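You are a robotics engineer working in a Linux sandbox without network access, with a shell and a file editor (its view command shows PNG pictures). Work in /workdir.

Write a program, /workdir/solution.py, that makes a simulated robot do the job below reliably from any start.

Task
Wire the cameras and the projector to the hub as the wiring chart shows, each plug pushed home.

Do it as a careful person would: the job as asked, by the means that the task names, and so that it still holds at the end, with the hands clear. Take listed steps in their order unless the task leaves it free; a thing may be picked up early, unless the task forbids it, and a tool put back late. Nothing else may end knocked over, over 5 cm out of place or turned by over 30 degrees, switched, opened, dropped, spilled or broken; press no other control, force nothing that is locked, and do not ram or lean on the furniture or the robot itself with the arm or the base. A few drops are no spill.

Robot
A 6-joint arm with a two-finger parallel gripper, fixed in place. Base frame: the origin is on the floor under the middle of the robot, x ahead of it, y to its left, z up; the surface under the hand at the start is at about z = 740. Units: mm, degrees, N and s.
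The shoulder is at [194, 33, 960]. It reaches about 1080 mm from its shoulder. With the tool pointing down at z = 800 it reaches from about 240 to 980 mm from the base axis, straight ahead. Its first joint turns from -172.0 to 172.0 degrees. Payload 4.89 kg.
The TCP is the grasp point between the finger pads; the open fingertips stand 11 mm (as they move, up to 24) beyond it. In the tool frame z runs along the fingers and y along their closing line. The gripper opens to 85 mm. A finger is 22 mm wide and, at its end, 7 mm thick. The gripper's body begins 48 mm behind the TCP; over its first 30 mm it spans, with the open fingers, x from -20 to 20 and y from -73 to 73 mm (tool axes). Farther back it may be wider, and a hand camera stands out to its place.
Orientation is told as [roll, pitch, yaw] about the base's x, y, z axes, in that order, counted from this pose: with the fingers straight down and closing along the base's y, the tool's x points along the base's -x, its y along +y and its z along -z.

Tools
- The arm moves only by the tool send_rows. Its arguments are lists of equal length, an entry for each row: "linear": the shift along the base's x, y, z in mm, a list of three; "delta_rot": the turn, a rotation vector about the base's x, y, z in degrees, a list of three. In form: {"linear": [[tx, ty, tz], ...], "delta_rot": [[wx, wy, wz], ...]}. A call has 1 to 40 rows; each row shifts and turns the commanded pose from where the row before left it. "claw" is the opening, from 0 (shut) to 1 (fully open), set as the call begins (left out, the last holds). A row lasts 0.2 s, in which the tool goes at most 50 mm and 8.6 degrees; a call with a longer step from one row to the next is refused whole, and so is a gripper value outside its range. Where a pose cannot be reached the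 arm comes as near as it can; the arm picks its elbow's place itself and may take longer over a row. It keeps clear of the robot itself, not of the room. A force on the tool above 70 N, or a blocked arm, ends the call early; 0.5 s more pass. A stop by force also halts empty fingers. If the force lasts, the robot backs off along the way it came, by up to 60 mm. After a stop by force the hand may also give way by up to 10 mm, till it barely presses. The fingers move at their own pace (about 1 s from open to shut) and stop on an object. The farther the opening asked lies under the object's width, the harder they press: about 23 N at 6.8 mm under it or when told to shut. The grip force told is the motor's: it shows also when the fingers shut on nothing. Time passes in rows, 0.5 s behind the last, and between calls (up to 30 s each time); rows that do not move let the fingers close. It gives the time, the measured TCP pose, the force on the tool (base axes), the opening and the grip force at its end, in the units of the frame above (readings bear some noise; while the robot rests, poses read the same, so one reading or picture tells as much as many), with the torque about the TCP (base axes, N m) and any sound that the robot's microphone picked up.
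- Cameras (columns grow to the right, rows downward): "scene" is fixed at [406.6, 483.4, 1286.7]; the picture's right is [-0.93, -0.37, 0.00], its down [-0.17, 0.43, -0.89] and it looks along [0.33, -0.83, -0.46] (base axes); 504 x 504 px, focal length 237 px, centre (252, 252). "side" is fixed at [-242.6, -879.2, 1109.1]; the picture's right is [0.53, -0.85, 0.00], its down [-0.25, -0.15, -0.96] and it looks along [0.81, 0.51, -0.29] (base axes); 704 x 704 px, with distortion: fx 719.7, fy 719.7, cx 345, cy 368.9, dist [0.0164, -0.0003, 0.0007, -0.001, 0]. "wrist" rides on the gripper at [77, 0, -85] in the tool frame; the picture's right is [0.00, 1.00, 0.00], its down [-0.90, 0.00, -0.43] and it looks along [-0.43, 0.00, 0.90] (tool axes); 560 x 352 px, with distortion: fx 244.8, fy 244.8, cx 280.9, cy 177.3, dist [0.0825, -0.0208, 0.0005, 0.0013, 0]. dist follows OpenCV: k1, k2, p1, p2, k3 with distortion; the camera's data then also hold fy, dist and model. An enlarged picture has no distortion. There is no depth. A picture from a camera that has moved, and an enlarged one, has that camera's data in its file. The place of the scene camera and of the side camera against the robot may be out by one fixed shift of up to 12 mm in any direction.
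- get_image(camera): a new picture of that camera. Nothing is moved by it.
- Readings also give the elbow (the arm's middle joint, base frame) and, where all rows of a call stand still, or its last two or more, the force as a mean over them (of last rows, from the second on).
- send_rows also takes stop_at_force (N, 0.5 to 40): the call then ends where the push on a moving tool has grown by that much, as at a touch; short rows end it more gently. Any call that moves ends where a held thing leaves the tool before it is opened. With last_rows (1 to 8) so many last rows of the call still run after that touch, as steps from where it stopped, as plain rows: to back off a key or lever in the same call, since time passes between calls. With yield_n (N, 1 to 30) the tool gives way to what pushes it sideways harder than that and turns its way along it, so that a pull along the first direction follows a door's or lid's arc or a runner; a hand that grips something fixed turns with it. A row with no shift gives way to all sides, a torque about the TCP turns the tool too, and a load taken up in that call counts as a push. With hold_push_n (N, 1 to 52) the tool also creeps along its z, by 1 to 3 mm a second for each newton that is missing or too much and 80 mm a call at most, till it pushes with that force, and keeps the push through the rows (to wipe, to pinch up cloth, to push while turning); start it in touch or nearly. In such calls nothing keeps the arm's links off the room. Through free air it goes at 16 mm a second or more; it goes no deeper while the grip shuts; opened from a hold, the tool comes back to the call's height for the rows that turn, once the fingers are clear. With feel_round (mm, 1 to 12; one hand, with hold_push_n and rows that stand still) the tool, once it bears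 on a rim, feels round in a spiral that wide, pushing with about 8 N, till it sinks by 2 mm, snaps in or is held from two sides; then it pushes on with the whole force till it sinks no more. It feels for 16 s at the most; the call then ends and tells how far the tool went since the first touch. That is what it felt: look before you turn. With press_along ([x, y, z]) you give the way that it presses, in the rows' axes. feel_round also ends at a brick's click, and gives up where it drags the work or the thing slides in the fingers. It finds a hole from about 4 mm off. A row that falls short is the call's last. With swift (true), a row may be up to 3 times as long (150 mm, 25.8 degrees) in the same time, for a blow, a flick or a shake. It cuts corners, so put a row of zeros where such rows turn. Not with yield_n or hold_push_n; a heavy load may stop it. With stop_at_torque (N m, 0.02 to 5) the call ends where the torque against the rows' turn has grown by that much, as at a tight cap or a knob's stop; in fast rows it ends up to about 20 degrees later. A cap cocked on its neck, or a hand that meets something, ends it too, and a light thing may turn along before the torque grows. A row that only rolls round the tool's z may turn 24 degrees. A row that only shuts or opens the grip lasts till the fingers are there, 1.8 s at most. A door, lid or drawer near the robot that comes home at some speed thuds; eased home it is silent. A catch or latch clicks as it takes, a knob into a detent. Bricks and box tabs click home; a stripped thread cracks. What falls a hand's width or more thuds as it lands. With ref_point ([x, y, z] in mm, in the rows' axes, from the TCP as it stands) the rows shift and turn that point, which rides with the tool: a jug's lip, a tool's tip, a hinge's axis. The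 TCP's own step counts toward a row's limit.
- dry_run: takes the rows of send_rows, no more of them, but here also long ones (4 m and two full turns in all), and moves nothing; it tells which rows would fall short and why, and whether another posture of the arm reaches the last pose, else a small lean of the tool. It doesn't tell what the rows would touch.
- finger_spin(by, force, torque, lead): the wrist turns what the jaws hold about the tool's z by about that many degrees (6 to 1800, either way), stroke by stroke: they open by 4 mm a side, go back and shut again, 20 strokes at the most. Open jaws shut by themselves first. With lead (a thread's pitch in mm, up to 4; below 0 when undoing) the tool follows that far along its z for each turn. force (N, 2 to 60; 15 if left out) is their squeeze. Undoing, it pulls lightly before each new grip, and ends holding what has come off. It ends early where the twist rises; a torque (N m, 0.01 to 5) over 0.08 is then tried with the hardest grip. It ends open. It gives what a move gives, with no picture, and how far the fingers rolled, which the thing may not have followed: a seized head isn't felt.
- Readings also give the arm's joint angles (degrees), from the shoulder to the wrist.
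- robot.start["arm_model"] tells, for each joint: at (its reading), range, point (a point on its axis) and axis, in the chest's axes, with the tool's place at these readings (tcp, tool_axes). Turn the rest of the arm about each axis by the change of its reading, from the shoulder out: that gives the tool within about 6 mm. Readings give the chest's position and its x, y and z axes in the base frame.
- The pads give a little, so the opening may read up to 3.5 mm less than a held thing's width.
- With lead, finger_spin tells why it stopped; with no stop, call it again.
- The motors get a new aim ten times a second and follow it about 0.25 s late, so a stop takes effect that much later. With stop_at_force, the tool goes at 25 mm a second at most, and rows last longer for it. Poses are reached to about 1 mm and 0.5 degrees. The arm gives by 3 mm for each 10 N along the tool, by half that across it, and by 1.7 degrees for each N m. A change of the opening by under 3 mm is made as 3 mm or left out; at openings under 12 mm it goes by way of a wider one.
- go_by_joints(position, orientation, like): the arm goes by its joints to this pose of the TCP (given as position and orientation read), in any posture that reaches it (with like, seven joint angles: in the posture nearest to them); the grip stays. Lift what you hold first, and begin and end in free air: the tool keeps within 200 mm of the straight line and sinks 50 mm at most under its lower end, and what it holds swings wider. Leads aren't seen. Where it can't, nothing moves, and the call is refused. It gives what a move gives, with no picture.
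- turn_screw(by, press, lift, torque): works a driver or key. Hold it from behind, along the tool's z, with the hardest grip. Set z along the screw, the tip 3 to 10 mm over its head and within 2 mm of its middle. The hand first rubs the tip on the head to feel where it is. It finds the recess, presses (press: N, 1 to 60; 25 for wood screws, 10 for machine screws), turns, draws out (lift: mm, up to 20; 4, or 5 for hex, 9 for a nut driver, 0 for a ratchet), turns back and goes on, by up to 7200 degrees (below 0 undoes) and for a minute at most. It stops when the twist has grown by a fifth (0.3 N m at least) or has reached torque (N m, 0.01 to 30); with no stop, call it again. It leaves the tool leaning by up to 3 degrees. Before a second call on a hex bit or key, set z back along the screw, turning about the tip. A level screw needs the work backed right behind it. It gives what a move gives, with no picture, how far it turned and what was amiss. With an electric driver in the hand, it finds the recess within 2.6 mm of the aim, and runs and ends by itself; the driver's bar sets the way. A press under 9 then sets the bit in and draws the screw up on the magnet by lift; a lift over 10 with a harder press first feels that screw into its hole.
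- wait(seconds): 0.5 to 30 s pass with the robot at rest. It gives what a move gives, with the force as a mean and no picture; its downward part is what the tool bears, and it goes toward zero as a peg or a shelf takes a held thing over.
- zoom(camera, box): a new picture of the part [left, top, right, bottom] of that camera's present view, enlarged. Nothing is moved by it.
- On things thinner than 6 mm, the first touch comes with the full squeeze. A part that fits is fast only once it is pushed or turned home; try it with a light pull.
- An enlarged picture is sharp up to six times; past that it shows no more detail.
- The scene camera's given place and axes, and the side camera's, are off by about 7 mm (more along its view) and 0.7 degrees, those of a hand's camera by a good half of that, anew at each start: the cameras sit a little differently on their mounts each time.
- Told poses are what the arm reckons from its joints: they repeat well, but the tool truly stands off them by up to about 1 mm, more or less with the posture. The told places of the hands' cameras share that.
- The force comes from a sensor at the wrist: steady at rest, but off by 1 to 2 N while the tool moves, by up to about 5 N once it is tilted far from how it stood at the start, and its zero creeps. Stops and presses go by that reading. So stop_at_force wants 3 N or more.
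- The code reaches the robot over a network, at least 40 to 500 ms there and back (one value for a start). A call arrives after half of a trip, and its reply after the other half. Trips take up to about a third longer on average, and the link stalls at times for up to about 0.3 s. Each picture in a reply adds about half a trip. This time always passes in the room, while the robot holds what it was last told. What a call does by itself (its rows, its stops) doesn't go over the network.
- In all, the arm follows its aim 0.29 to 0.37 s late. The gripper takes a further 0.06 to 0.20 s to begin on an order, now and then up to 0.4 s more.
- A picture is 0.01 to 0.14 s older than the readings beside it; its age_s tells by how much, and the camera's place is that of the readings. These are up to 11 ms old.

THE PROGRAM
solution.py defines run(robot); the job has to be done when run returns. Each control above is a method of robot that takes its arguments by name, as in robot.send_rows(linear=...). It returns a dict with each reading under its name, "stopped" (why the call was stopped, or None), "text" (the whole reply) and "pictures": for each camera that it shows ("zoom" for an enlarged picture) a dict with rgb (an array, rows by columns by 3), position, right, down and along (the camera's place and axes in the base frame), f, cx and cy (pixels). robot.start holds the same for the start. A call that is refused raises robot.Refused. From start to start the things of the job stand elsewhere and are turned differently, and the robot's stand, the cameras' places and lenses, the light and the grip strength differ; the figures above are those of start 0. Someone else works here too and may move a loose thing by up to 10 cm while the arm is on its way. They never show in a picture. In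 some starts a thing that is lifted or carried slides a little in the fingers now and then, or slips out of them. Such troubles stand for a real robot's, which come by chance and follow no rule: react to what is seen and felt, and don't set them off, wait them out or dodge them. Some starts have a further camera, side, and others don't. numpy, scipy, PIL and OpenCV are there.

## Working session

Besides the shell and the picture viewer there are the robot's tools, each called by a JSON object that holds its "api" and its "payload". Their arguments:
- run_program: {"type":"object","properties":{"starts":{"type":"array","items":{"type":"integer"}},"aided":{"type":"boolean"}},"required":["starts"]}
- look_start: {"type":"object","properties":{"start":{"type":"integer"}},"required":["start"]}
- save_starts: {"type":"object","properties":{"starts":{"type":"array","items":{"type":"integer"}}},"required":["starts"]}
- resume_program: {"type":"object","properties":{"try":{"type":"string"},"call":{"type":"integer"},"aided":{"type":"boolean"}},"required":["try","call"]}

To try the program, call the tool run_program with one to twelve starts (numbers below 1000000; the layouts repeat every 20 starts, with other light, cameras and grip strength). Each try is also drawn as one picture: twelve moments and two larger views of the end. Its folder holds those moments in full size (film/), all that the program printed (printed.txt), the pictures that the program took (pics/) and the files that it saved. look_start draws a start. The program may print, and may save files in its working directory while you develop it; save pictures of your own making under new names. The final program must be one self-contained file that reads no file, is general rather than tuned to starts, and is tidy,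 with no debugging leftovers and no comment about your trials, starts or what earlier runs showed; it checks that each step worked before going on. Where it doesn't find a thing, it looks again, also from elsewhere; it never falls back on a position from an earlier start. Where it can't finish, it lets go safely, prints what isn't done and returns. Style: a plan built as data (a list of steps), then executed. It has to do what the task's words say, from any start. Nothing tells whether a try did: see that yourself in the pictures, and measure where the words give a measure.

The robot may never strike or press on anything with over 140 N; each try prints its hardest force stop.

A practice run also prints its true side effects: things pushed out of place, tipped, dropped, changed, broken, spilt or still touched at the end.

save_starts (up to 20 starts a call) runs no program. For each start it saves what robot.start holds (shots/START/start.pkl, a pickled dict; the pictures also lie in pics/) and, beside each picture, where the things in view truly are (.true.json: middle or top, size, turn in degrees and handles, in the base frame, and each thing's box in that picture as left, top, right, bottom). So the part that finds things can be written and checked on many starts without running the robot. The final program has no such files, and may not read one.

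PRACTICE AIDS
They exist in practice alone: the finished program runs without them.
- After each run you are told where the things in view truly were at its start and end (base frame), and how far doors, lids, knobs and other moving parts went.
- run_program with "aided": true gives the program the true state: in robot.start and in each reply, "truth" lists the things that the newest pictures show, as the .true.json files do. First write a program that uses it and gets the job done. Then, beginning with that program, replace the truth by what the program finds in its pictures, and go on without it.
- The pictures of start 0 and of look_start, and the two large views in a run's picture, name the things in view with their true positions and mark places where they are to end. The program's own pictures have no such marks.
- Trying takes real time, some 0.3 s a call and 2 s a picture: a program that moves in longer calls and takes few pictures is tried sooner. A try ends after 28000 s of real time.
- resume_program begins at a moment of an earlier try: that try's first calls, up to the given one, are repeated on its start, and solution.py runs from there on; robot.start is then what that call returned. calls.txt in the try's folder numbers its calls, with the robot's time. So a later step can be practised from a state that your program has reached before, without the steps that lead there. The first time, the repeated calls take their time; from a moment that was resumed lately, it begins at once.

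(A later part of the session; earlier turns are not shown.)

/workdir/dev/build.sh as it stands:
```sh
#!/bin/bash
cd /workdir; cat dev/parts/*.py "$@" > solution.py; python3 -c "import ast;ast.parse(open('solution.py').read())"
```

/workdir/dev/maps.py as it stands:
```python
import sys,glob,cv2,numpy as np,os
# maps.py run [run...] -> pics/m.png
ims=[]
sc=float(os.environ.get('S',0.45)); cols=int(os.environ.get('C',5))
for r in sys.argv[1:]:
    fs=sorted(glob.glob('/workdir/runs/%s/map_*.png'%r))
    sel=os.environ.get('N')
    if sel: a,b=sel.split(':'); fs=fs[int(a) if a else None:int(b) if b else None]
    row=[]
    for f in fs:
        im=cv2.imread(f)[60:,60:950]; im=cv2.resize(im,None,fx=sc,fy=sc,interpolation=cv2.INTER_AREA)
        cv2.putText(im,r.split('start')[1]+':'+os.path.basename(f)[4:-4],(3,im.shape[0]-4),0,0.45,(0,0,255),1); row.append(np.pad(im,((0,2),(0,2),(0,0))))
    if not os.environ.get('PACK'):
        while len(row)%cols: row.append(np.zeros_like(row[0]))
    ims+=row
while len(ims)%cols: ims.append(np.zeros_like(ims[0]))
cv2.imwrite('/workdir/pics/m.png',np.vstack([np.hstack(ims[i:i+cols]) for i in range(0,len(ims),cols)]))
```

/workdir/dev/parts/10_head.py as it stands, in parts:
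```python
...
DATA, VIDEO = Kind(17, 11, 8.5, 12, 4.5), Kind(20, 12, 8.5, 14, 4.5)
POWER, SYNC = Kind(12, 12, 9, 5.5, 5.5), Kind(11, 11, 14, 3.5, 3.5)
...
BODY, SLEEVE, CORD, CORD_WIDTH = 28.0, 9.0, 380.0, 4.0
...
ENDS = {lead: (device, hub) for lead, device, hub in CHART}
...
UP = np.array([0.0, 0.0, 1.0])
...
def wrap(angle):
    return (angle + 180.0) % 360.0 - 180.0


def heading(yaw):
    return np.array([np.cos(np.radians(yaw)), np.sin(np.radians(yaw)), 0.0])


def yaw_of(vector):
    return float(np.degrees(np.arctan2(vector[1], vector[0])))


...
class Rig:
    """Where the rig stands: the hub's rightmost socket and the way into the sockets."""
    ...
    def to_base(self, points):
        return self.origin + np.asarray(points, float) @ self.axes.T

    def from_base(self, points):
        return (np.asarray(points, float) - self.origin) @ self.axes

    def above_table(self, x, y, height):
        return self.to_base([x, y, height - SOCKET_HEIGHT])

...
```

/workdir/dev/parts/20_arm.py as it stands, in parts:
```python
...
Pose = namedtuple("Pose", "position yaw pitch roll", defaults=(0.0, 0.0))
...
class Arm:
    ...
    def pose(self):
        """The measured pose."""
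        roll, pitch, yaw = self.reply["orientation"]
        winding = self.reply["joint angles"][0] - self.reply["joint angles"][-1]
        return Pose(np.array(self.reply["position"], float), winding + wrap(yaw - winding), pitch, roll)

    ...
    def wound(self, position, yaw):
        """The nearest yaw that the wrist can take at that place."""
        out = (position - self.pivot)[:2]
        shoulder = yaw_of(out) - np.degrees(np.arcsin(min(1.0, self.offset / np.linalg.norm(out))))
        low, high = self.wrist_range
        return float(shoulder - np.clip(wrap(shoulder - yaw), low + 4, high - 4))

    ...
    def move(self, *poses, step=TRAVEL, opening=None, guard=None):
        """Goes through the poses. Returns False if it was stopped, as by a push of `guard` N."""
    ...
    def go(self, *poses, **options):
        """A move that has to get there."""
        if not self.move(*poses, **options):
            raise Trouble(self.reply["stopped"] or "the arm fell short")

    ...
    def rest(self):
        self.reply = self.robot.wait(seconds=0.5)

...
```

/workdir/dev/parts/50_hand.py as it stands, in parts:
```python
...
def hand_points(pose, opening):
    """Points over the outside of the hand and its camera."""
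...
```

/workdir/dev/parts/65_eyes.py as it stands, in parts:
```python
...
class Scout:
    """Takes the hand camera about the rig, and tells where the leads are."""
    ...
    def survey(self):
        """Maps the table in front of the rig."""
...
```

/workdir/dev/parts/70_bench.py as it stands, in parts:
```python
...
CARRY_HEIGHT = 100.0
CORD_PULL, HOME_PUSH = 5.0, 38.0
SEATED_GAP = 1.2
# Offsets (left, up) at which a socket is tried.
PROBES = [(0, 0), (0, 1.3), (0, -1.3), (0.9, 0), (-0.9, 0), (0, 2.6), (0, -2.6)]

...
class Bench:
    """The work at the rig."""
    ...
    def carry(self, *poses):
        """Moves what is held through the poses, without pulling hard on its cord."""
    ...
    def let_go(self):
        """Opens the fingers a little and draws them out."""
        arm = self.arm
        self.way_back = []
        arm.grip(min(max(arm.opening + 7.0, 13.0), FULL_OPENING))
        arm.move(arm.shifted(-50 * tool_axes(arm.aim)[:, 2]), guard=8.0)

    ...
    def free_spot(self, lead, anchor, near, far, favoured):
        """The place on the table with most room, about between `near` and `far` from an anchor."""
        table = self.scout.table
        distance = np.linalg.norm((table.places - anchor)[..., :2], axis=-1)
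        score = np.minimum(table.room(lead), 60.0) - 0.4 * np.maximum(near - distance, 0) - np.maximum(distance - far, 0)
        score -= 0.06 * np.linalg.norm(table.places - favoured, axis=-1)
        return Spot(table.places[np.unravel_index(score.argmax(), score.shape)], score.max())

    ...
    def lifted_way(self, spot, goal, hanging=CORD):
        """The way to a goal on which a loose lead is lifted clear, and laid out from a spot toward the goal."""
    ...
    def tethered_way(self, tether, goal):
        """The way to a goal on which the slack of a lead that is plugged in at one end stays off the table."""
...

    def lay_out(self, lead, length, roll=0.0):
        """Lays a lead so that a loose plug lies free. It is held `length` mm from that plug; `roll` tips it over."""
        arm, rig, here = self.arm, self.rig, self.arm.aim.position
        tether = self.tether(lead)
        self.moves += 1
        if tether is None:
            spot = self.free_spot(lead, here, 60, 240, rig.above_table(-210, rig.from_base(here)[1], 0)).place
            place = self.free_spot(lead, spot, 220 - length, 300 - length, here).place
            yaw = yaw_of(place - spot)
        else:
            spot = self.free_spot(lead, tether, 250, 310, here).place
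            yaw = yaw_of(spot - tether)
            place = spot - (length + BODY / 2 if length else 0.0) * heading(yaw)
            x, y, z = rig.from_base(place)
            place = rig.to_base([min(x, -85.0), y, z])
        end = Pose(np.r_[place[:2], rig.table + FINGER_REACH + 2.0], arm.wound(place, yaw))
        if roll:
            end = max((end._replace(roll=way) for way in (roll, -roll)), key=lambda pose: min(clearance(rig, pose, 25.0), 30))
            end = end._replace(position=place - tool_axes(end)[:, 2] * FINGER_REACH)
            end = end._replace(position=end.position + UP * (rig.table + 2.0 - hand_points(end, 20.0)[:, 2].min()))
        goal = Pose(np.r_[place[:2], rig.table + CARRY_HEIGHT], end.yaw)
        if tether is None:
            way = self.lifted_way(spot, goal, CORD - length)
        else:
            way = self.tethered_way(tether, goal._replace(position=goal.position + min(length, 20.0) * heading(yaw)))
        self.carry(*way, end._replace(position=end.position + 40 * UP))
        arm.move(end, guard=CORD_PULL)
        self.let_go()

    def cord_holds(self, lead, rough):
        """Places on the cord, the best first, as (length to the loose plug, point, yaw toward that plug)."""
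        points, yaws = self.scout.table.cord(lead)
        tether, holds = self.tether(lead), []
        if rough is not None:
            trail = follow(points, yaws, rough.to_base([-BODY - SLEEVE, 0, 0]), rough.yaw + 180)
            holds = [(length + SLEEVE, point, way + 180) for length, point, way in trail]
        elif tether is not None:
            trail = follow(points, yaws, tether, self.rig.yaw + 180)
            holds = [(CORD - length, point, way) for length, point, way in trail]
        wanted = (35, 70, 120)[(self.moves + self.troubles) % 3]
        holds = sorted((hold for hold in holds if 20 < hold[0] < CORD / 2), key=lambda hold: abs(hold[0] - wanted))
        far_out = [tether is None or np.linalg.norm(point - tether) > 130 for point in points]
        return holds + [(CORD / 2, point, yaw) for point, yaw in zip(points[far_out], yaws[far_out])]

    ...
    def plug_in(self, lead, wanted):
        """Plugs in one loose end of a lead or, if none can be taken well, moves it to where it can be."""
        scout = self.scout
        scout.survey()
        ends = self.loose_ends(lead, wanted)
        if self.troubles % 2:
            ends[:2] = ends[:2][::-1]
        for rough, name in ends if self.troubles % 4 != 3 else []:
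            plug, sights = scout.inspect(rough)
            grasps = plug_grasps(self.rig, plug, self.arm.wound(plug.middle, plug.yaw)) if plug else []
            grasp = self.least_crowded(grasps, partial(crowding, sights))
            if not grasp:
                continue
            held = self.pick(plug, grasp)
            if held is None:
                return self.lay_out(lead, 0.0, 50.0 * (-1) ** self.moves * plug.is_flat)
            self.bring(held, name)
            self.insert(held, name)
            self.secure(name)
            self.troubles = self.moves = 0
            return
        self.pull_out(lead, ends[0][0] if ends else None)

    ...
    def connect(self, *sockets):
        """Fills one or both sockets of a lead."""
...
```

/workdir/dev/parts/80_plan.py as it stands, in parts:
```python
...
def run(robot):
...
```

{"api": "run_program", "payload": {"starts": [22,24,29,21,3,5]}}

```text
start 22: the program ran to its end; ended at 1438 s after 719 calls; force stops 0; side effects: none; picture: runs/013_start22/film.png
truly, at the start (base frame, mm): blue lead middle [446.0, -477.0, 743.0]; blue plug middle [463.0, -355.0, 745.0], turned -17.0 degrees; blue plug middle [504.0, -385.0, 745.0], turned -14.0 degrees; yellow lead middle [346.0, -692.0, 743.0]; yellow plug middle [429.0, -606.0, 745.0], turned -55.0 degrees; yellow plug middle [456.0, -644.0, 745.0], turned -55.0 degrees; white lead middle [659.0, -265.0, 743.0]; white plug middle [695.0, -155.0, 746.0], turned -28.0 degrees; white plug middle [735.0, -176.0, 746.0], turned -28.0 degrees; red lead middle [450.0, -559.0, 756.0]; red plug middle [535.0, -481.0, 746.0], turned 169.0 degrees; red plug middle [562.0, -533.0, 746.0], turned -49.0 degrees; green lead middle [631.0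, -343.0, 744.0]; green plug middle [730.0, -280.0, 746.0], turned -68.0 degrees; green plug middle [744.0, -321.0, 745.0], turned -65.0 degrees; purple lead middle [209.0, -703.0, 742.0]
truly, at the end (base frame, mm): blue lead middle [665.0, -393.0, 766.0]; blue plug middle [822.0, -357.0, 785.0], turned -135.0 degrees; blue plug middle [629.0, -551.0, 785.0], turned -135.0 degrees; yellow lead middle [637.0, -420.0, 766.0]; yellow plug middle [797.0, -386.0, 785.0], turned -135.0 degrees; yellow plug middle [604.0, -579.0, 785.0], turned -135.0 degrees; white lead middle [582.0, -458.0, 762.0]; white plug middle [729.0, -451.0, 785.0], turned -133.0 degrees; white plug middle [575.0, -604.0, 785.0], turned -135.0 degrees; red lead middle [555.0, -485.0, 759.0]; red plug middle [698.0, -482.0, 785.0], turned -83.0 degrees; red plug middle [548.0, -632.0, 785.0], turned -135.0 degrees; green lead middle [399.0, -628.0, 762.0]; green plug middle [521.0, -658.0, 785.0], turned -135.0 degrees; green plug middle [426.0, -753.0, 785.0], turned -135.0 degrees; purple lead middle [371.0, -655.0, 762.0]
Done: all twelve plugs are home.

start 24: the program ran to its end; ended at 1768 s after 1029 calls; force stops 0; side effects: none; picture: runs/013_start24/film.png
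truly, at the start (base frame, mm): blue lead middle [315.0, -411.0, 743.0]; blue plug middle [386.0, -318.0, 745.0], turned -48.0 degrees; blue plug middle [416.0, -353.0, 745.0], turned -49.0 degrees; yellow lead middle [262.0, -737.0, 743.0]; yellow plug middle [288.0, -621.0, 745.0], turned -24.0 degrees; yellow plug middle [331.0, -639.0, 745.0], turned -24.0 degrees; white lead middle [506.0, -222.0, 743.0]; white plug middle [584.0, -135.0, 746.0], turned -53.0 degrees; white plug middle [612.0, -171.0, 746.0], turned -53.0 degrees; red lead middle [393.0, -456.0, 743.0]; red plug middle [500.0, -408.0, 746.0], turned -78.0 degrees; red plug middle [510.0, -453.0, 746.0], turned -77.0 degrees; green lead middle [490.0, -343.0, 759.0]; green plug middle [570.0, -275.0, 745.0], turned -66.0 degrees; green plug middle [589.0, -317.0, 745.0], turned -66.0 degrees; purple lead middle [122.0, -609.0, 743.0]
truly, at the end (base frame, mm): blue lead middle [557.0, -359.0, 766.0]; blue plug middle [716.0, -322.0, 786.0], turned -135.0 degrees; blue plug middle [522.0, -516.0, 785.0], turned -135.0 degrees; yellow lead middle [547.0, -398.0, 775.0]; yellow plug middle [498.0, -544.0, 785.0], turned -135.0 degrees; yellow plug middle [691.0, -350.0, 785.0], turned -134.0 degrees; white lead middle [477.0, -423.0, 761.0]; white plug middle [623.0, -415.0, 785.0], turned -134.0 degrees; white plug middle [469.0, -569.0, 785.0], turned -136.0 degrees; red lead middle [447.0, -451.0, 762.0]; red plug middle [592.0, -446.0, 785.0], turned -135.0 degrees; red plug middle [442.0, -596.0, 785.0], turned -135.0 degrees; green lead middle [258.0, -596.0, 761.0]; green plug middle [415.0, -623.0, 785.0], turned -135.0 degrees; green plug middle [106.0, -582.0, 753.0], turned -131.0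 degrees; purple lead middle [267.0, -620.0, 759.0]
green lead: the lead is caught, or the arm cannot get there
green lead: the lead is caught, or the arm cannot get there
green lead: the lead is caught, or the arm cannot get there
the green lead could not be plugged in
there is no plug in CAMERA B DATA
green lead: the lead is caught, or the arm cannot get there
green lead: the lead is caught, or the arm cannot get there
green lead: the lead is caught, or the arm cannot get there
the green lead could not be plugged in
Not done: no plug is home in CAMERA B DATA

start 29: the program ran to its end; ended at 1313 s after 728 calls; force stops 0; side effects: none; picture: runs/013_start29/film.png
truly, at the start (base frame, mm): blue lead middle [323.0, -538.0, 743.0]; blue plug middle [408.0, -457.0, 745.0], turned -58.0 degrees; blue plug middle [432.0, -496.0, 745.0], turned -58.0 degrees; yellow lead middle [251.0, -857.0, 743.0]; yellow plug middle [280.0, -741.0, 745.0], turned -25.0 degrees; yellow plug middle [322.0, -761.0, 745.0], turned -25.0 degrees; white lead middle [553.0, -422.0, 743.0]; white plug middle [552.0, -305.0, 746.0], turned -11.0 degrees; white plug middle [597.0, -313.0, 746.0], turned -11.0 degrees; red lead middle [455.0, -648.0, 743.0]; red plug middle [464.0, -531.0, 746.0], turned -16.0 degrees; red plug middle [509.0, -543.0, 746.0], turned -16.0 degrees; green lead middle [569.0, -521.0, 744.0]; green plug middle [637.0, -439.0, 745.0], turned -53.0 degrees; green plug middle [664.0, -476.0, 745.0], turned -53.0 degrees; purple lead middle [147.0, -686.0, 743.0]
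truly, at the end (base frame, mm): blue lead middle [598.0, -470.0, 772.0]; blue plug middle [752.0, -428.0, 785.0], turned 45.0 degrees; blue plug middle [558.0, -621.0, 785.0], turned 45.0 degrees; yellow lead middle [566.0, -491.0, 765.0]; yellow plug middle [726.0, -457.0, 785.0], turned -135.0 degrees; yellow plug middle [533.0, -650.0, 785.0], turned -135.0 degrees; white lead middle [512.0, -529.0, 761.0]; white plug middle [658.0, -521.0, 785.0], turned -134.0 degrees; white plug middle [504.0, -675.0, 785.0], turned -135.0 degrees; red lead middle [482.0, -557.0, 762.0]; red plug middle [627.0, -552.0, 785.0], turned -135.0 degrees; red plug middle [478.0, -702.0, 785.0], turned -135.0 degrees; green lead middle [336.0, -701.0, 763.0]; green plug middle [450.0, -729.0, 785.0], turned -135.0 degrees; green plug middle [355.0, -824.0, 785.0], turned -135.0 degrees; purple lead middle [300.0, -726.0, 762.0]
Done: all twelve plugs are home.

start 21: the program ran to its end; ended at 1216 s after 725 calls; force stops 0; side effects: none; picture: runs/013_start21/film.png
truly, at the start (base frame, mm): blue lead middle [275.0, -456.0, 743.0]; blue plug middle [356.0, -372.0, 745.0], turned -55.0 degrees; blue plug middle [382.0, -409.0, 745.0], turned -55.0 degrees; yellow lead middle [244.0, -728.0, 743.0]; yellow plug middle [319.0, -635.0, 745.0], turned -50.0 degrees; yellow plug middle [349.0, -670.0, 745.0], turned -50.0 degrees; white lead middle [433.0, -261.0, 743.0]; white plug middle [532.0, -199.0, 746.0], turned -69.0 degrees; white plug middle [549.0, -242.0, 746.0], turned -69.0 degrees; red lead middle [322.0, -582.0, 743.0]; red plug middle [354.0, -482.0, 746.0], turned -9.0 degrees; red plug middle [400.0, -489.0, 746.0], turned -9.0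 degrees; green lead middle [465.0, -418.0, 743.0]; green plug middle [526.0, -317.0, 745.0], turned -46.0 degrees; green plug middle [558.0, -350.0, 745.0], turned -46.0 degrees; purple lead middle [56.0, -641.0, 743.0]
truly, at the end (base frame, mm): blue lead middle [485.0, -429.0, 767.0]; blue plug middle [646.0, -392.0, 785.0], turned -135.0 degrees; blue plug middle [452.0, -586.0, 785.0], turned -135.0 degrees; yellow lead middle [463.0, -457.0, 770.0]; yellow plug middle [427.0, -615.0, 785.0], turned -135.0 degrees; yellow plug middle [620.0, -421.0, 785.0], turned 45.0 degrees; white lead middle [406.0, -494.0, 762.0]; white plug middle [552.0, -486.0, 785.0], turned -135.0 degrees; white plug middle [398.0, -640.0, 785.0], turned -135.0 degrees; red lead middle [384.0, -515.0, 762.0]; red plug middle [521.0, -517.0, 785.0], turned -135.0 degrees; red plug middle [371.0, -667.0, 785.0], turned -135.0 degrees; green lead middle [223.0, -664.0, 761.0]; green plug middle [344.0, -694.0, 785.0], turned -135.0 degrees; green plug middle [249.0, -789.0, 785.0], turned -135.0 degrees; purple lead middle [193.0, -692.0, 761.0]
Done: all twelve plugs are home.

start 3: the program ran to its end; ended at 1610 s after 762 calls; force stops 0; side effects: none; picture: runs/013_start3/film.png
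truly, at the start (base frame, mm): blue lead middle [597.0, -453.0, 744.0]; blue plug middle [666.0, -363.0, 746.0], turned -53.0 degrees; blue plug middle [702.0, -394.0, 745.0], turned -49.0 degrees; yellow lead middle [335.0, -675.0, 744.0]; yellow plug middle [450.0, -625.0, 745.0], turned -76.0 degrees; yellow plug middle [450.0, -675.0, 745.0], turned -75.0 degrees; white lead middle [757.0, -295.0, 744.0]; white plug middle [796.0, -186.0, 746.0], turned -33.0 degrees; white plug middle [837.0, -208.0, 746.0], turned -33.0 degrees; red lead middle [457.0, -553.0, 743.0]; red plug middle [529.0, -460.0, 746.0], turned -49.0 degrees; red plug middle [559.0, -495.0, 746.0], turned -49.0 degrees; green lead middle [669.0, -352.0, 743.0]; green plug middle [718.0, -246.0, 745.0], turned -37.0 degrees; green plug middle [757.0, -275.0, 745.0], turned -35.0 degrees; purple lead middle [246.0, -716.0, 743.0]
truly, at the end (base frame, mm): blue lead middle [671.0, -403.0, 772.0]; blue plug middle [629.0, -551.0, 785.0], turned -135.0 degrees; blue plug middle [822.0, -357.0, 785.0], turned -135.0 degrees; yellow lead middle [639.0, -417.0, 764.0]; yellow plug middle [797.0, -386.0, 785.0], turned -135.0 degrees; yellow plug middle [604.0, -579.0, 785.0], turned -136.0 degrees; white lead middle [583.0, -458.0, 761.0]; white plug middle [729.0, -450.0, 785.0], turned -135.0 degrees; white plug middle [575.0, -605.0, 785.0], turned -135.0 degrees; red lead middle [554.0, -486.0, 762.0]; red plug middle [698.0, -481.0, 786.0], turned -135.0 degrees; red plug middle [548.0, -631.0, 785.0], turned -135.0 degrees; green lead middle [399.0, -628.0, 763.0]; green plug middle [521.0, -658.0, 785.0], turned -135.0 degrees; green plug middle [426.0, -753.0, 785.0], turned -135.0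 degrees; purple lead middle [372.0, -654.0, 762.0]
Done: all twelve plugs are home.

start 5: the program ran to its end; ended at 1170 s after 677 calls; force stops 0; side effects: none; picture: runs/013_start5/film.png
truly, at the start (base frame, mm): blue lead middle [439.0, -431.0, 743.0]; blue plug middle [482.0, -319.0, 745.0], turned -31.0 degrees; blue plug middle [518.0, -349.0, 745.0], turned -28.0 degrees; yellow lead middle [328.0, -754.0, 743.0]; yellow plug middle [337.0, -635.0, 745.0], turned -15.0 degrees; yellow plug middle [381.0, -647.0, 745.0], turned -15.0 degrees; white lead middle [604.0, -230.0, 743.0]; white plug middle [670.0, -133.0, 746.0], turned -46.0 degrees; white plug middle [702.0, -166.0, 746.0], turned -46.0 degrees; red lead middle [445.0, -538.0, 743.0]; red plug middle [525.0, -458.0, 746.0], turned -57.0 degrees; red plug middle [550.0, -481.0, 746.0], turned -53.0 degrees; green lead middle [754.0, -338.0, 743.0]; green plug middle [815.0, -243.0, 745.0], turned -37.0 degrees; green plug middle [852.0, -271.0, 745.0], turned -37.0 degrees; purple lead middle [212.0, -530.0, 742.0]
truly, at the end (base frame, mm): blue lead middle [628.0, -358.0, 766.0]; blue plug middle [787.0, -322.0, 785.0], turned -134.0 degrees; blue plug middle [593.0, -516.0, 786.0], turned -135.0 degrees; yellow lead middle [601.0, -384.0, 766.0]; yellow plug middle [762.0, -351.0, 785.0], turned -135.0 degrees; yellow plug middle [567.0, -543.0, 785.0], turned -136.0 degrees; white lead middle [547.0, -423.0, 763.0]; white plug middle [693.0, -415.0, 785.0], turned -134.0 degrees; white plug middle [539.0, -569.0, 785.0], turned -135.0 degrees; red lead middle [518.0, -450.0, 761.0]; red plug middle [662.0, -446.0, 785.0], turned -135.0 degrees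; red plug middle [513.0, -596.0, 785.0], turned -136.0 degrees; green lead middle [370.0, -588.0, 762.0]; green plug middle [485.0, -623.0, 785.0], turned -135.0 degrees; green plug middle [391.0, -718.0, 785.0], turned -135.0 degrees; purple lead middle [336.0, -619.0, 762.0]
Done: all twelve plugs are home.
```

```bash
cd /workdir; cat > dev/sum.sh <<'E'
#!/bin/bash
# sum.sh run...  : short account of each run
cd /workdir
for r in "$@"; do echo "== $r snaps $(grep -c 'heard: snap' runs/$r/log.txt) gaps $(grep '\] gap' runs/$r/log.txt | tail -12 | awk '{printf "%s ", $NF}')"
grep -v '^     ' runs/$r/log.txt | grep -E 'TROUBLE|RELOC|None|TEXT|crowd 0.0[0-9]*[1-9]' | grep -v 'heard: snap' | grep -vE 'pull_out TROUBLE (the|some)' | cut -c1-125
grep -E '^     \. ' runs/$r/log.txt | grep stopped | grep -v -E ' 2[34]\.[0-9]+\] ' | grep -v -E 'F \[-(1[3-9]|[2-5][0-9])' | cut -c5-110 | head -${K:-6}
done
E
chmod +x dev/sum.sh; dev/sum.sh 013_start{22,24,29,21,3,5};  S=0.36 C=5 PACK=1 python3 dev/maps.py 013_start24 013_start29
```

```text
== 013_start22 snaps 12 gaps -0.38 -0.62 -0.04 -0.7 -0.25 -0.44 -0.03 -0.09 -0.4 -0.13 -0.41 0.08 
[548 1129s] least_crowded None
[604 1253s] least_crowded None
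[604 1253s] least_crowded [-198.0, 205.0, 24.0] y-81 p0 r0 open 14 crowd 0.001
[625 1293s] lay_out RELOCATED ('blue', np.float64(31.571186317173577)) at [-206.0, 261.0, 76.0]
== 013_start24 snaps 11 gaps -0.64 0.04 0.05 -0.41 -0.07 -0.11 -0.16 -0.18 -0.39 0.02 None -0.11 
[245 410s] least_crowded None
[455 832s] pick None
[462 845s] lay_out TROUBLE the lead is caught, or the arm cannot get there
[493 895s] pick None
[503 914s] lay_out RELOCATED ('green', 0.0, -50.0) at [-199.0, -182.0, 63.0]
[524 948s] pick None
[531 961s] lay_out TROUBLE the lead is caught, or the arm cannot get there
[564 1013s] pick None
[574 1031s] lay_out RELOCATED ('green', 0.0, -50.0) at [-201.0, -179.0, 63.0]
[597 1068s] pick None
[604 1080s] lay_out TROUBLE the lead is caught, or the arm cannot get there
[632 1123s] least_crowded None
[632 1123s] least_crowded [-192.0, 154.0, 24.0] y126 p0 r0 open 14 crowd 0.008
[635 1126s] least_crowded [-189.0, 149.0, 24.0] y126 p0 r0 open 14 crowd 0.004
[653 1168s] lay_out RELOCATED ('yellow', np.float64(76.57312157966375)) at [-160.0, 255.0, 78.0]
[834 1450s] gap CAMERA B DATA None
[849 1470s] least_crowded [-264.2, -162.5, 32.0] y-112 p15 r-4 open 21 crowd 0.005
[855 1480s] pick None
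[862 1492s] lay_out TROUBLE the lead is caught, or the arm cannot get there
[887 1532s] least_crowded [-263.6, -163.1, 32.9] y-110 p16 r-7 open 21 crowd 0.016
[893 1542s] pick None
[903 1561s] lay_out RELOCATED ('green', 0.0, -50.0) at [-198.0, -203.0, 63.0]
[924 1596s] pick None
[931 1608s] lay_out TROUBLE the lead is caught, or the arm cannot get there
[956 1647s] least_crowded [-268.6, -158.2, 32.1] y-115 p14 r-5 open 21 crowd 0.003
[962 1657s] pick None
[972 1675s] lay_out RELOCATED ('green', 0.0, -50.0) at [-200.0, -177.0, 63.0]
[995 1713s] pick None
[1002 1726s] lay_out TROUBLE the lead is caught, or the arm cannot get there
 . 451 send [-206.41, -194.56, 26.67] [2.0, 13.4, -83.9] F [1.4, -1.1, 0.5] w 20.6 stopped in row 8: the f
 . 461 send [-220.63, -144.9, 71.37] [49.4, 0.0, -131.2] F [2.7, 4.4, 1.7] w 10.8 stopped in row 10: the f
 . 530 send [-249.88, -128.03, 72.77] [49.3, 0.3, 221.9] F [2.4, 4.9, 2.9] w 10.8 stopped in row 10: the f
 . 537 send [-267.88, -160.82, 26.47] [1.6, 11.0, -121.9] F [2.4, 0.6, 1.4] w 10.8 stopped in row 4: the f
 . 560 send [-268.45, -159.55, 26.17] [-0.4, 10.0, -116.3] F [0.8, 0.1, 1.2] w 21.3 stopped in row 9: the 
 . 593 send [-264.77, -161.53, 25.97] [-0.3, 10.6, -116.5] F [2.1, -0.2, 1.4] w 21.3 stopped in row 9: the
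== 013_start29 snaps 12 gaps -0.08 0.04 0.25 -0.26 0.3 -0.06 -0.17 -0.19 -0.18 -0.4 -0.37 -0.34 
[558 1011s] least_crowded None
[564 1019s] least_crowded None
[586 1083s] lay_out RELOCATED ('blue', np.float64(34.369223582707114)) at [-221.0, 278.0, 76.0]
 . 82 send [-26.17, 287.8, 64.29] [0.0, 1.1, 0.0] F [0.3, 0.3, -0.2] w 12.0 stopped in row 3: the force on
== 013_start21 snaps 12 gaps -0.02 0.23 0.01 0.16 -0.13 0.11 0.1 -0.02 -0.1 0.2 -0.2 0.21 
[267 437s] least_crowded None
 . 84 send [-24.36, 288.59, 64.67] [0.0, 1.9, -0.6] F [-1.9, 0.2, 3.1] w 12.2 stopped in row 5: the force 
 . 347 send [-29.55, -134.05, 64.67] [0.0, 2.1, 0.2] F [0.1, -0.5, 0.8] w 10.6 stopped in row 5: the force
 . 405 send [-28.81, 0.23, 65.17] [0.0, 1.2, 0.1] F [-0.8, -0.4, 1.8] w 10.6 stopped in row 5: the force o
 . 610 send [-24.4, 190.23, 65.27] [0.1, 2.5, -0.3] F [0.1, -0.3, 2.2] w 16.7 stopped in row 5: the force 
== 013_start3 snaps 12 gaps -0.27 -0.17 -0.11 -0.08 -0.16 -0.39 -0.35 -0.09 -0.41 -0.34 -0.2 -0.15 
[59 89s] least_crowded None
[65 98s] least_crowded None
[87 168s] lay_out RELOCATED ('red', np.float64(32.27537953256128)) at [-214.0, 326.0, 76.0]
[344 743s] least_crowded None
[593 1272s] least_crowded None
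[599 1280s] least_crowded None
[621 1348s] lay_out RELOCATED ('blue', np.float64(89.37278221972328)) at [-191.0, 381.0, 76.0]
== 013_start5 snaps 12 gaps -0.16 -0.57 -0.2 -0.53 -0.74 0.41 -0.25 -0.44 -0.92 -0.54 -1.31 -1.0 
[540 963s] least_crowded None
 . 208 send [-202.74, 375.62, 22.9] [0.2, 0.0, 93.9] F [0.3, 0.3, -0.1] w 29.3 stopped in row 9: the force
```

View /workdir/pics/m.png

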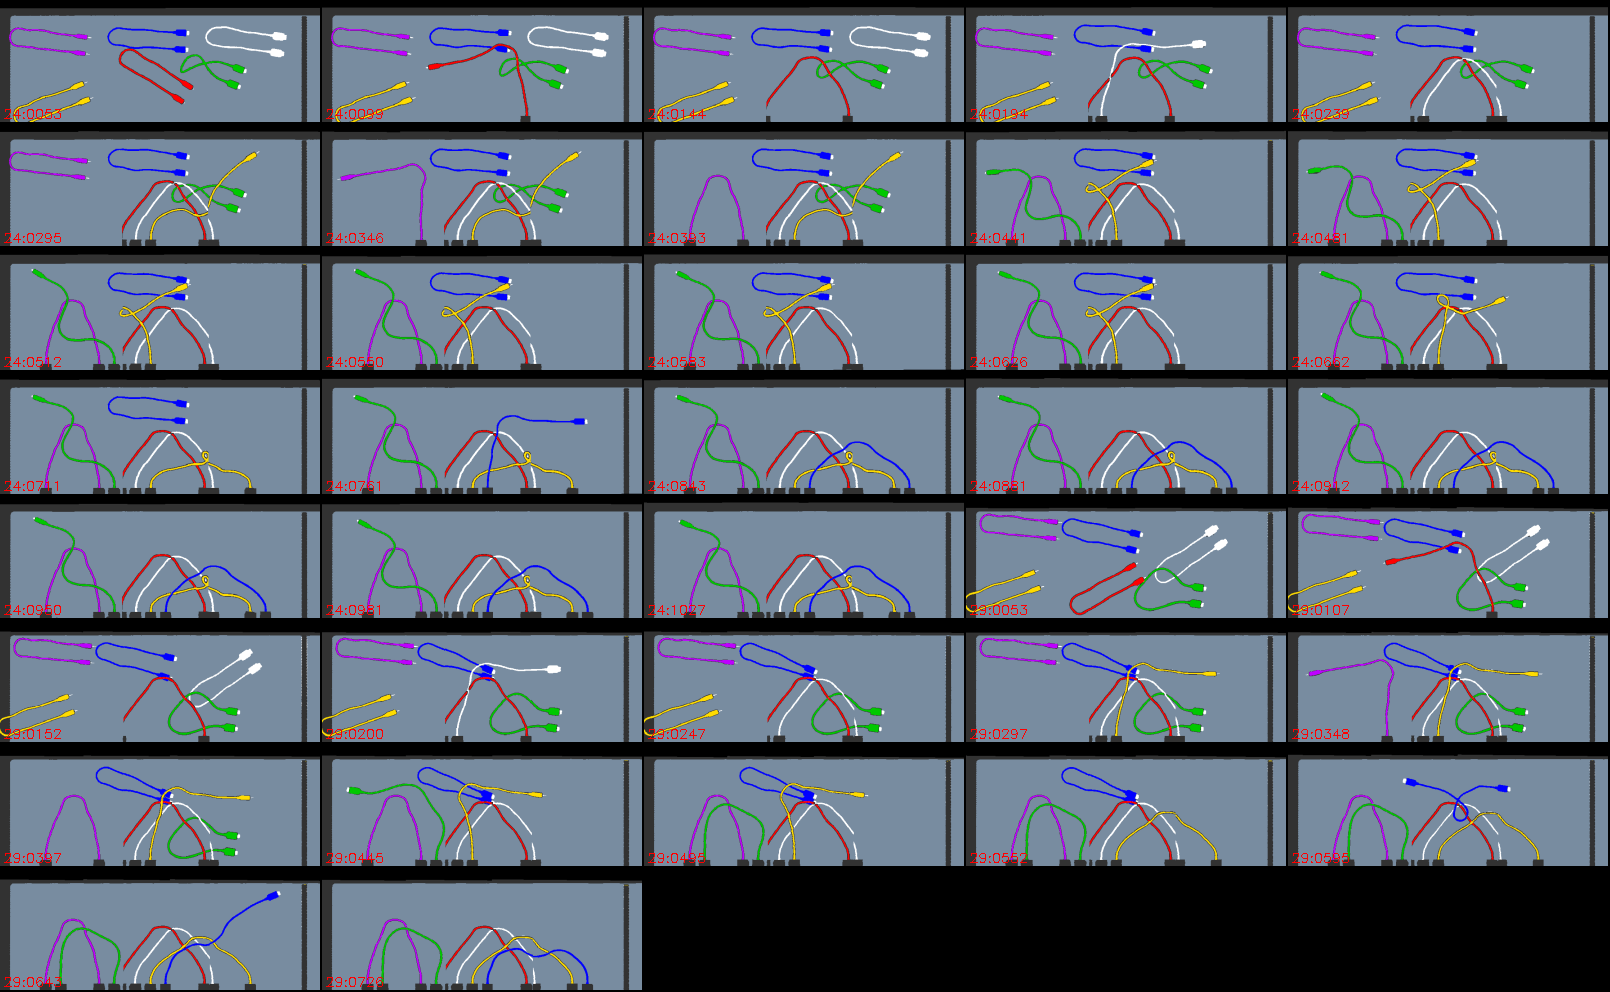

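```bash
cd /workdir; grep -v '^     \. ' runs/013_start24/log.txt | grep -v TEXT | awk '/^\[393 /,/^\[531 /' | grep -v 'fit .* 0\.[0-7]' | cut -c1-150;  S=0.36 C=5 PACK=1 python3 dev/maps.py 013_start22 013_start3 013_start21
```

```text
[393 697s] survey 
[393 697s] loose_ends green([-149.0, 392.0, 5.5] y66 p0.0 r0.0)>HUB DATA B green([-107.0, 375.0, 5.5] y72 p0.0 r0.0)>CAMERA B DATA green([-163.0, 289.
     fit green([-149.9, 393.1, 5.9] y69 p-0.0 r2.9) 1.00
[399 705s] inspect green([-149.9, 393.1, 5.5] y69 p0.0 r0.0)
[399 705s] least_crowded [-150.8, 390.8, 24.7] y69 p0 r0 open 27 crowd 0.000
[407 719s] take [-150.8, 390.8, 24.7] y69 p0 r0 open 27 felt 0.07 w 16.8
[407 719s] pick green([15.96, -0.0, -19.7] y0.0 p0.0 r0.0)
[407 719s] lifted_way [-200.0, -182.0, 5.0] room 60
[415 778s] bring F [0.4, -0.2, 1.0]
     fit green([-29.7, 39.2, 44.5] y1 p-3.9 r0.1) 0.99
[417 779s] in_hand green([15.52, 0.11, -18.69] y0.1 p-3.8 r-0.0)
[417 779s] socket HUB DATA B [-0.0, -0.1]
[429 796s] insert HUB DATA B
     fit green([-13.6, 38.2, 45.0] y0 p-0.1 r-0.0) 1.00
[432 799s] gap HUB DATA B -0.41
[441 809s] survey 
[441 809s] loose_ends green([-207.0, -197.0, 8.5] y-84 p0.0 r90.0)>CAMERA B DATA
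     fit green([-206.6, -193.0, 10.9] y-84 p13.5 r91.9) 0.99
[447 818s] inspect green([-206.6, -193.0, 10.9] y-84 p13.5 r91.9)
[447 818s] least_crowded [-207.0, -194.4, 27.2] y-84 p14 r2 open 21 crowd 0.000
[455 832s] take [-207.0, -194.4, 27.2] y-84 p14 r2 open 21 felt 0.23 w 11.2
[455 832s] pick None
[462 845s] lay_out TROUBLE the lead is caught, or the arm cannot get there
[472 862s] put_back 
[481 874s] survey 
[481 874s] loose_ends green([-211.0, -198.0, 8.5] y-78 p0.0 r90.0)>CAMERA B DATA
     fit green([-210.7, -194.3, 12.0] y-80 p15.6 r92.5) 1.00
[487 883s] inspect green([-210.7, -194.3, 12.0] y-80 p15.6 r92.5)
[487 883s] least_crowded [-211.0, -196.1, 27.6] y-80 p16 r2 open 21 crowd 0.000
[493 895s] take [-211.0, -196.1, 27.6] y-80 p16 r2 open 21 felt 0.00 w 10.8
[493 895s] pick None
[503 914s] lay_out RELOCATED ('green', 0.0, -50.0) at [-199.0, -182.0, 63.0]
[512 928s] survey 
[512 928s] loose_ends green([-270.0, -166.0, 8.5] y-120 p0.0 r90.0)>CAMERA B DATA
     fit green([-268.0, -161.6, 11.4] y-122 p11.4 r91.8) 0.97
[518 937s] inspect green([-268.0, -161.6, 11.4] y-122 p11.4 r91.8)
[518 937s] least_crowded [-268.8, -161.9, 27.0] y-122 p11 r2 open 21 crowd 0.000
[524 948s] take [-268.8, -161.9, 27.0] y-122 p11 r2 open 21 felt 0.00 w 10.8
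[524 948s] pick None
[531 961s] lay_out TROUBLE the lead is caught, or the arm cannot get there
```

View /workdir/pics/m.png

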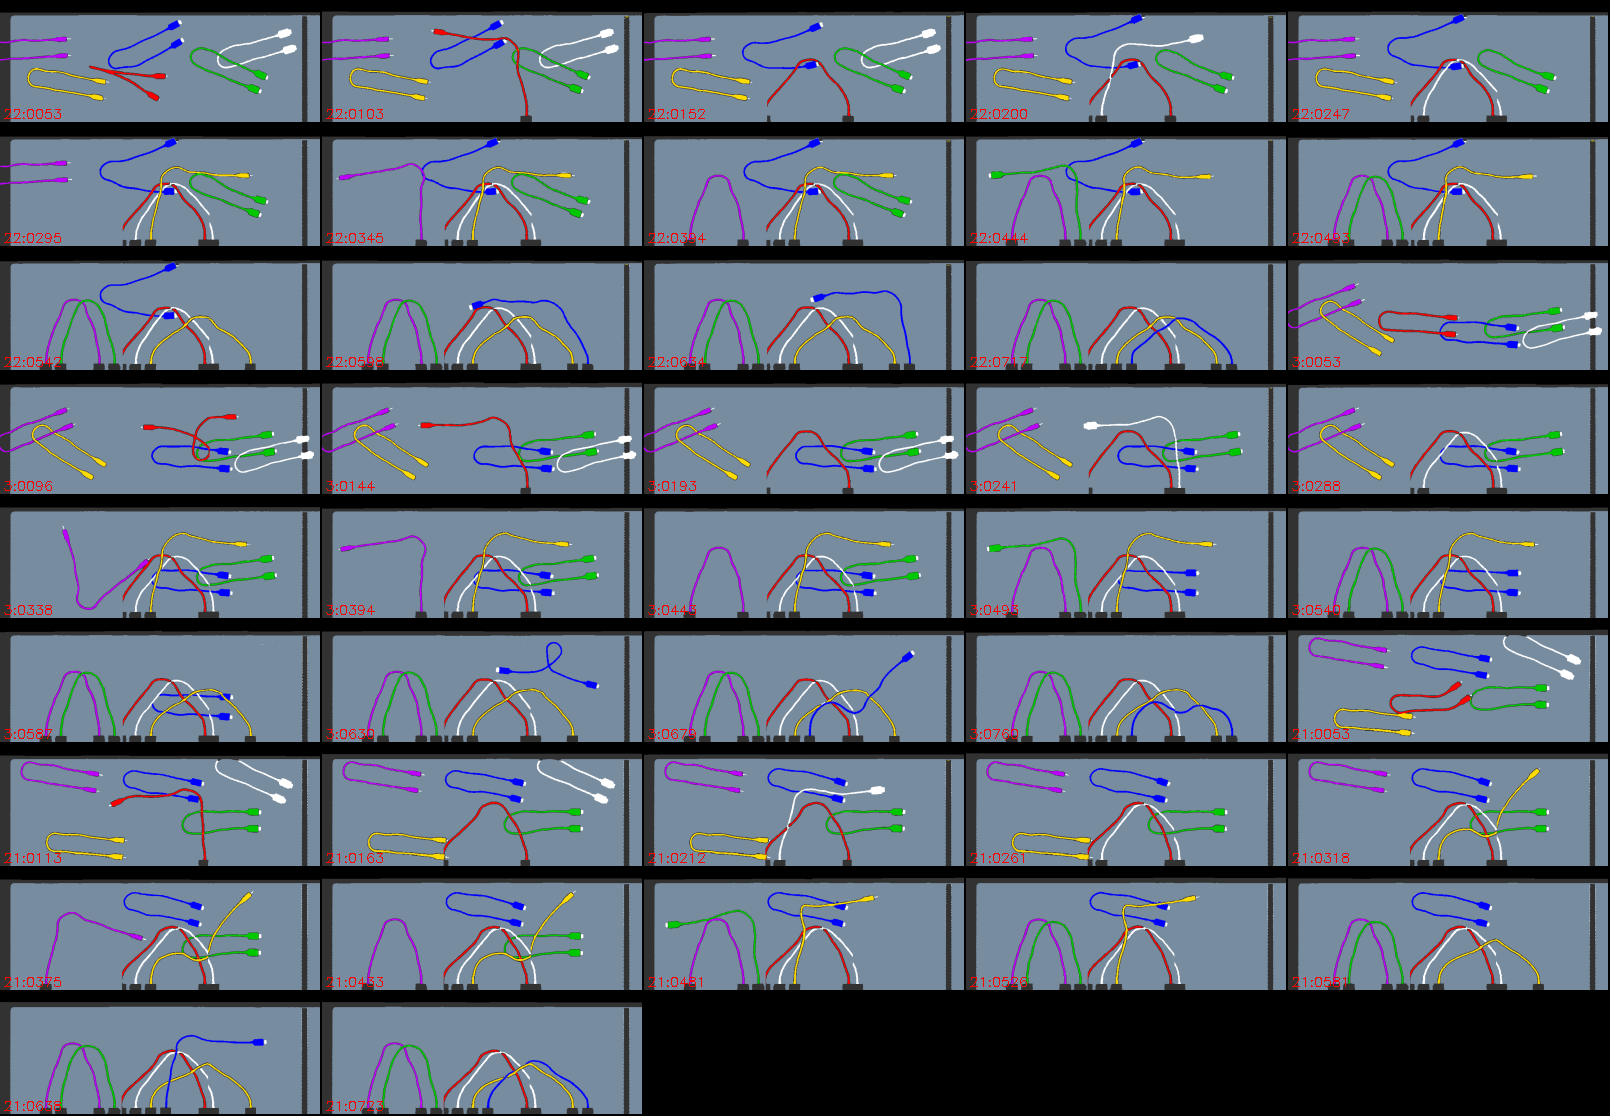

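{"api": "save_starts", "payload": {"starts": [24]}}

```text
shots/24: start.pkl, pics/000_scene.true.json, pics/000_wrist.true.json, pics/000_side.true.json
```

```bash
cd /workdir; python3 - <<'E'
s=open('dev/parts/70_bench.py').read()
a=s.index('    def lay_out('); b=s.index('    def cord_holds(')
s=s[:a]+'''    def lay_out(self, lead, length, on_edge=False):
        """Lays a lead so that a loose plug lies free and flat. The lead is held `length` mm from that plug."""
        arm, rig, here = self.arm, self.rig, self.arm.aim.position
        tether = self.tether(lead)
        if tether is None:
            spot = self.free_spot(lead, here, 60, 240, rig.above_table(-210, rig.from_base(here)[1], 0)).place
            place = self.free_spot(lead, spot, 220 - length, 300 - length, here).place
            yaw = yaw_of(place - spot)
        else:
            side = np.sign(rig.from_base(here)[1] - rig.from_base(tether)[1]) * (-1 if on_edge and self.moves else 1)
            spot = self.free_spot(lead, tether, 250, 310, tether + rig.axes @ [-170, 500 * side, 0]).place
            yaw = yaw_of(spot - tether)
            x, y, z = rig.from_base(spot - (length + BODY / 2 if length else 0.0) * heading(yaw))
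            place = rig.to_base([min(x, -85.0), y, z])
        self.moves += 1
        # A plug on its edge is tipped over toward the rig, as the hand leans away from it.
        roll = -TIP_OVER * np.sign(wrap(yaw - rig.yaw)) if on_edge else 0.0
        end = Pose(np.r_[place[:2], rig.table], arm.wound(place, yaw), 0.0, roll)
        end = end._replace(position=end.position + UP * (rig.table + 2.0 - hand_points(end, 22.0)[:, 2].min()))
        goal = Pose(np.r_[place[:2], rig.table + CARRY_HEIGHT + 20], end.yaw)
        self.carry(*(self.lifted_way(spot, goal, CORD - length) if tether is None else self.tethered_way(tether, goal)))
        if on_edge:
            arm.go(goal._replace(roll=roll))
        arm.move(end, guard=CORD_PULL)
        self.let_go()

'''+s[b:]
s=s.replace("return self.lay_out(lead, 0.0, 50.0 * (-1) ** self.moves * plug.is_flat)","return self.lay_out(lead, 0.0, plug.is_flat)")
s=s.replace("SEATED_GAP = 1.2\n","SEATED_GAP = 1.2\nTIP_OVER = 60.0\n")
open('dev/parts/70_bench.py','w').write(s)
E
cat > dev/x_resume.py <<'E'
def resumed(robot, start, run_dir, filled):
    class R:
        def __init__(s): s.start=pickle.load(open('/workdir/shots/%d/start.pkl'%start,'rb')); s.Refused=robot.Refused
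        def __getattr__(s,k): return getattr(robot,k)
    b=Bench(R()); b.arm.rest(); b.arm.aim=b.arm.pose._replace(pitch=round(b.arm.pose.pitch),roll=0.0)
    d=pickle.load(open('/workdir/runs/%s/rig.pkl'%run_dir,'rb'))
    b.rig=Rig(d['origin'],d['yaw']); b.arm.mount=d['mount']; b.scout=Scout(b.arm,b.rig)
    b.scout.filled={n:0.0 for n in filled}
    return b
E
cat > dev/x_t1.py <<'E'
def run(robot):
    b=resumed(robot,24,'013_start24',[*ENDS['red'],*ENDS['white'],*ENDS['purple'],'HUB SYNC A','HUB DATA B'])
    b.connect('CAMERA B DATA')
    b.scout.survey()
E
dev/build.sh dev/x_debug.py dev/x_resume.py dev/x_t1.py; ls shots | tr '\n' ' '
```

```text
0 1 10 11 12 13 14 15 16 17 18 19 2 24 3 4 5 6 7 8 9 
```

{"api": "resume_program", "payload": {"try": "013_start24", "call": 432}}

```text
start 24: the program ran to its end; ended at 947 s after 92 calls; force stops 0; side effects: none; picture: runs/015_start24/film.png
truly, at the start (base frame, mm): blue lead middle [315.0, -411.0, 743.0]; blue plug middle [386.0, -318.0, 745.0], turned -48.0 degrees; blue plug middle [416.0, -353.0, 745.0], turned -49.0 degrees; yellow lead middle [262.0, -737.0, 743.0]; yellow plug middle [288.0, -621.0, 745.0], turned -24.0 degrees; yellow plug middle [331.0, -639.0, 745.0], turned -24.0 degrees; white lead middle [506.0, -222.0, 743.0]; white plug middle [584.0, -135.0, 746.0], turned -53.0 degrees; white plug middle [612.0, -171.0, 746.0], turned -53.0 degrees; red lead middle [393.0, -456.0, 743.0]; red plug middle [500.0, -408.0, 746.0], turned -78.0 degrees; red plug middle [510.0, -453.0, 746.0], turned -77.0 degrees; green lead middle [490.0, -343.0, 759.0]; green plug middle [570.0, -275.0, 745.0], turned -66.0 degrees; green plug middle [589.0, -317.0, 745.0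], turned -66.0 degrees; purple lead middle [122.0, -609.0, 743.0]
truly, at the end (base frame, mm): blue lead middle [310.0, -406.0, 743.0]; blue plug middle [385.0, -316.0, 745.0], turned -56.0 degrees; blue plug middle [415.0, -352.0, 745.0], turned -50.0 degrees; yellow lead middle [382.0, -463.0, 761.0]; yellow plug middle [497.0, -544.0, 785.0], turned -135.0 degrees; yellow plug middle [401.0, -328.0, 747.0], turned -29.0 degrees; white lead middle [476.0, -422.0, 765.0]; white plug middle [623.0, -415.0, 785.0], turned -135.0 degrees; white plug middle [469.0, -569.0, 785.0], turned -136.0 degrees; red lead middle [447.0, -451.0, 762.0]; red plug middle [592.0, -446.0, 785.0], turned -135.0 degrees; red plug middle [442.0, -596.0, 785.0], turned -135.0 degrees; green lead middle [287.0, -618.0, 783.0]; green plug middle [415.0, -623.0, 785.0], turned -135.0 degrees; green plug middle [320.0, -718.0, 785.0], turned 45.0 degrees; purple lead middle [266.0, -620.0, 761.0]
```

```bash
cd /workdir; grep -v '^     ' runs/015_start24/log.txt | cut -c1-150; ls runs/015_start24 runs/015_start24/film; S=0.5 C=3 python3 dev/maps.py 015_start24; python3 - <<'E'
import cv2,glob,numpy as np
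a=cv2.imread('/workdir/pics/m.png'); fs=sorted(glob.glob('/workdir/runs/015_start24/pics/*zoom.png'))
ims=[cv2.resize(cv2.imread(f),None,fx=0.8,fy=0.8) for f in (fs[0],fs[4],fs[-3])]
b=np.hstack(ims); W=max(a.shape[1],b.shape[1])
cv2.imwrite('/workdir/pics/m.png',np.vstack([np.pad(i,((0,0),(0,W-i.shape[1]),(0,0))) for i in (a,b)]))
E
```

```text
[10 810s] survey 
[10 810s] loose_ends green([-207.0, -198.0, 8.5] y-84 p0.0 r90.0)>CAMERA B DATA
[16 820s] inspect green([-206.7, -193.1, 11.1] y-84 p14.0 r92.3)
[16 820s] least_crowded [-207.2, -194.6, 27.3] y-84 p14 r2 open 21 crowd 0.000
[24 834s] take [-207.2, -194.6, 27.3] y-84 p14 r2 open 21 felt 0.34 w 10.8
[24 834s] pick None
[34 854s] lay_out RELOCATED ('green', 0.0, True) at [-192.0, -162.0, 58.0]
[43 869s] survey 
[43 869s] loose_ends green([-142.0, -184.0, 5.5] y-96 p0.0 r0.0)>CAMERA B DATA green([-157.0, -86.0, 8.5] y126 p0.0 r90.0)>CAMERA B DATA
[49 879s] inspect green([-142.5, -182.5, 6.7] y-94 p3.7 r-0.4)
[49 879s] least_crowded [-142.3, -181.2, 25.5] y-94 p4 r-0 open 27 crowd 0.000
[57 893s] take [-142.3, -181.2, 25.5] y-94 p4 r-0 open 27 felt -0.09 w 17.1
[57 893s] pick green([17.01, 0.0, -19.03] y0.0 p0.4 r0.0)
[64 914s] bring F [0.7, 0.6, 1.3]
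[66 915s] in_hand green([16.22, 0.01, -18.55] y-0.2 p-1.7 r-0.0)
[66 915s] socket CAMERA B DATA [-0.12, -0.14]
[75 925s] TEXT heard: snap
[80 934s] insert CAMERA B DATA
[83 937s] gap CAMERA B DATA -0.49
[92 947s] survey 
runs/015_start24:
calls.txt
film
film.png
fit_0066.png
fit_0083.png
log.txt
map_0010.png
map_0043.png
map_0092.png
pics
printed.txt
solution.py

runs/015_start24/film:
00_0s.png
01_35s.png
02_58s.png
03_108s.png
04_161s.png
05_223s.png
06_286s.png
07_399s.png
08_566s.png
09_740s.png
10_822s.png
11_947s.png
```

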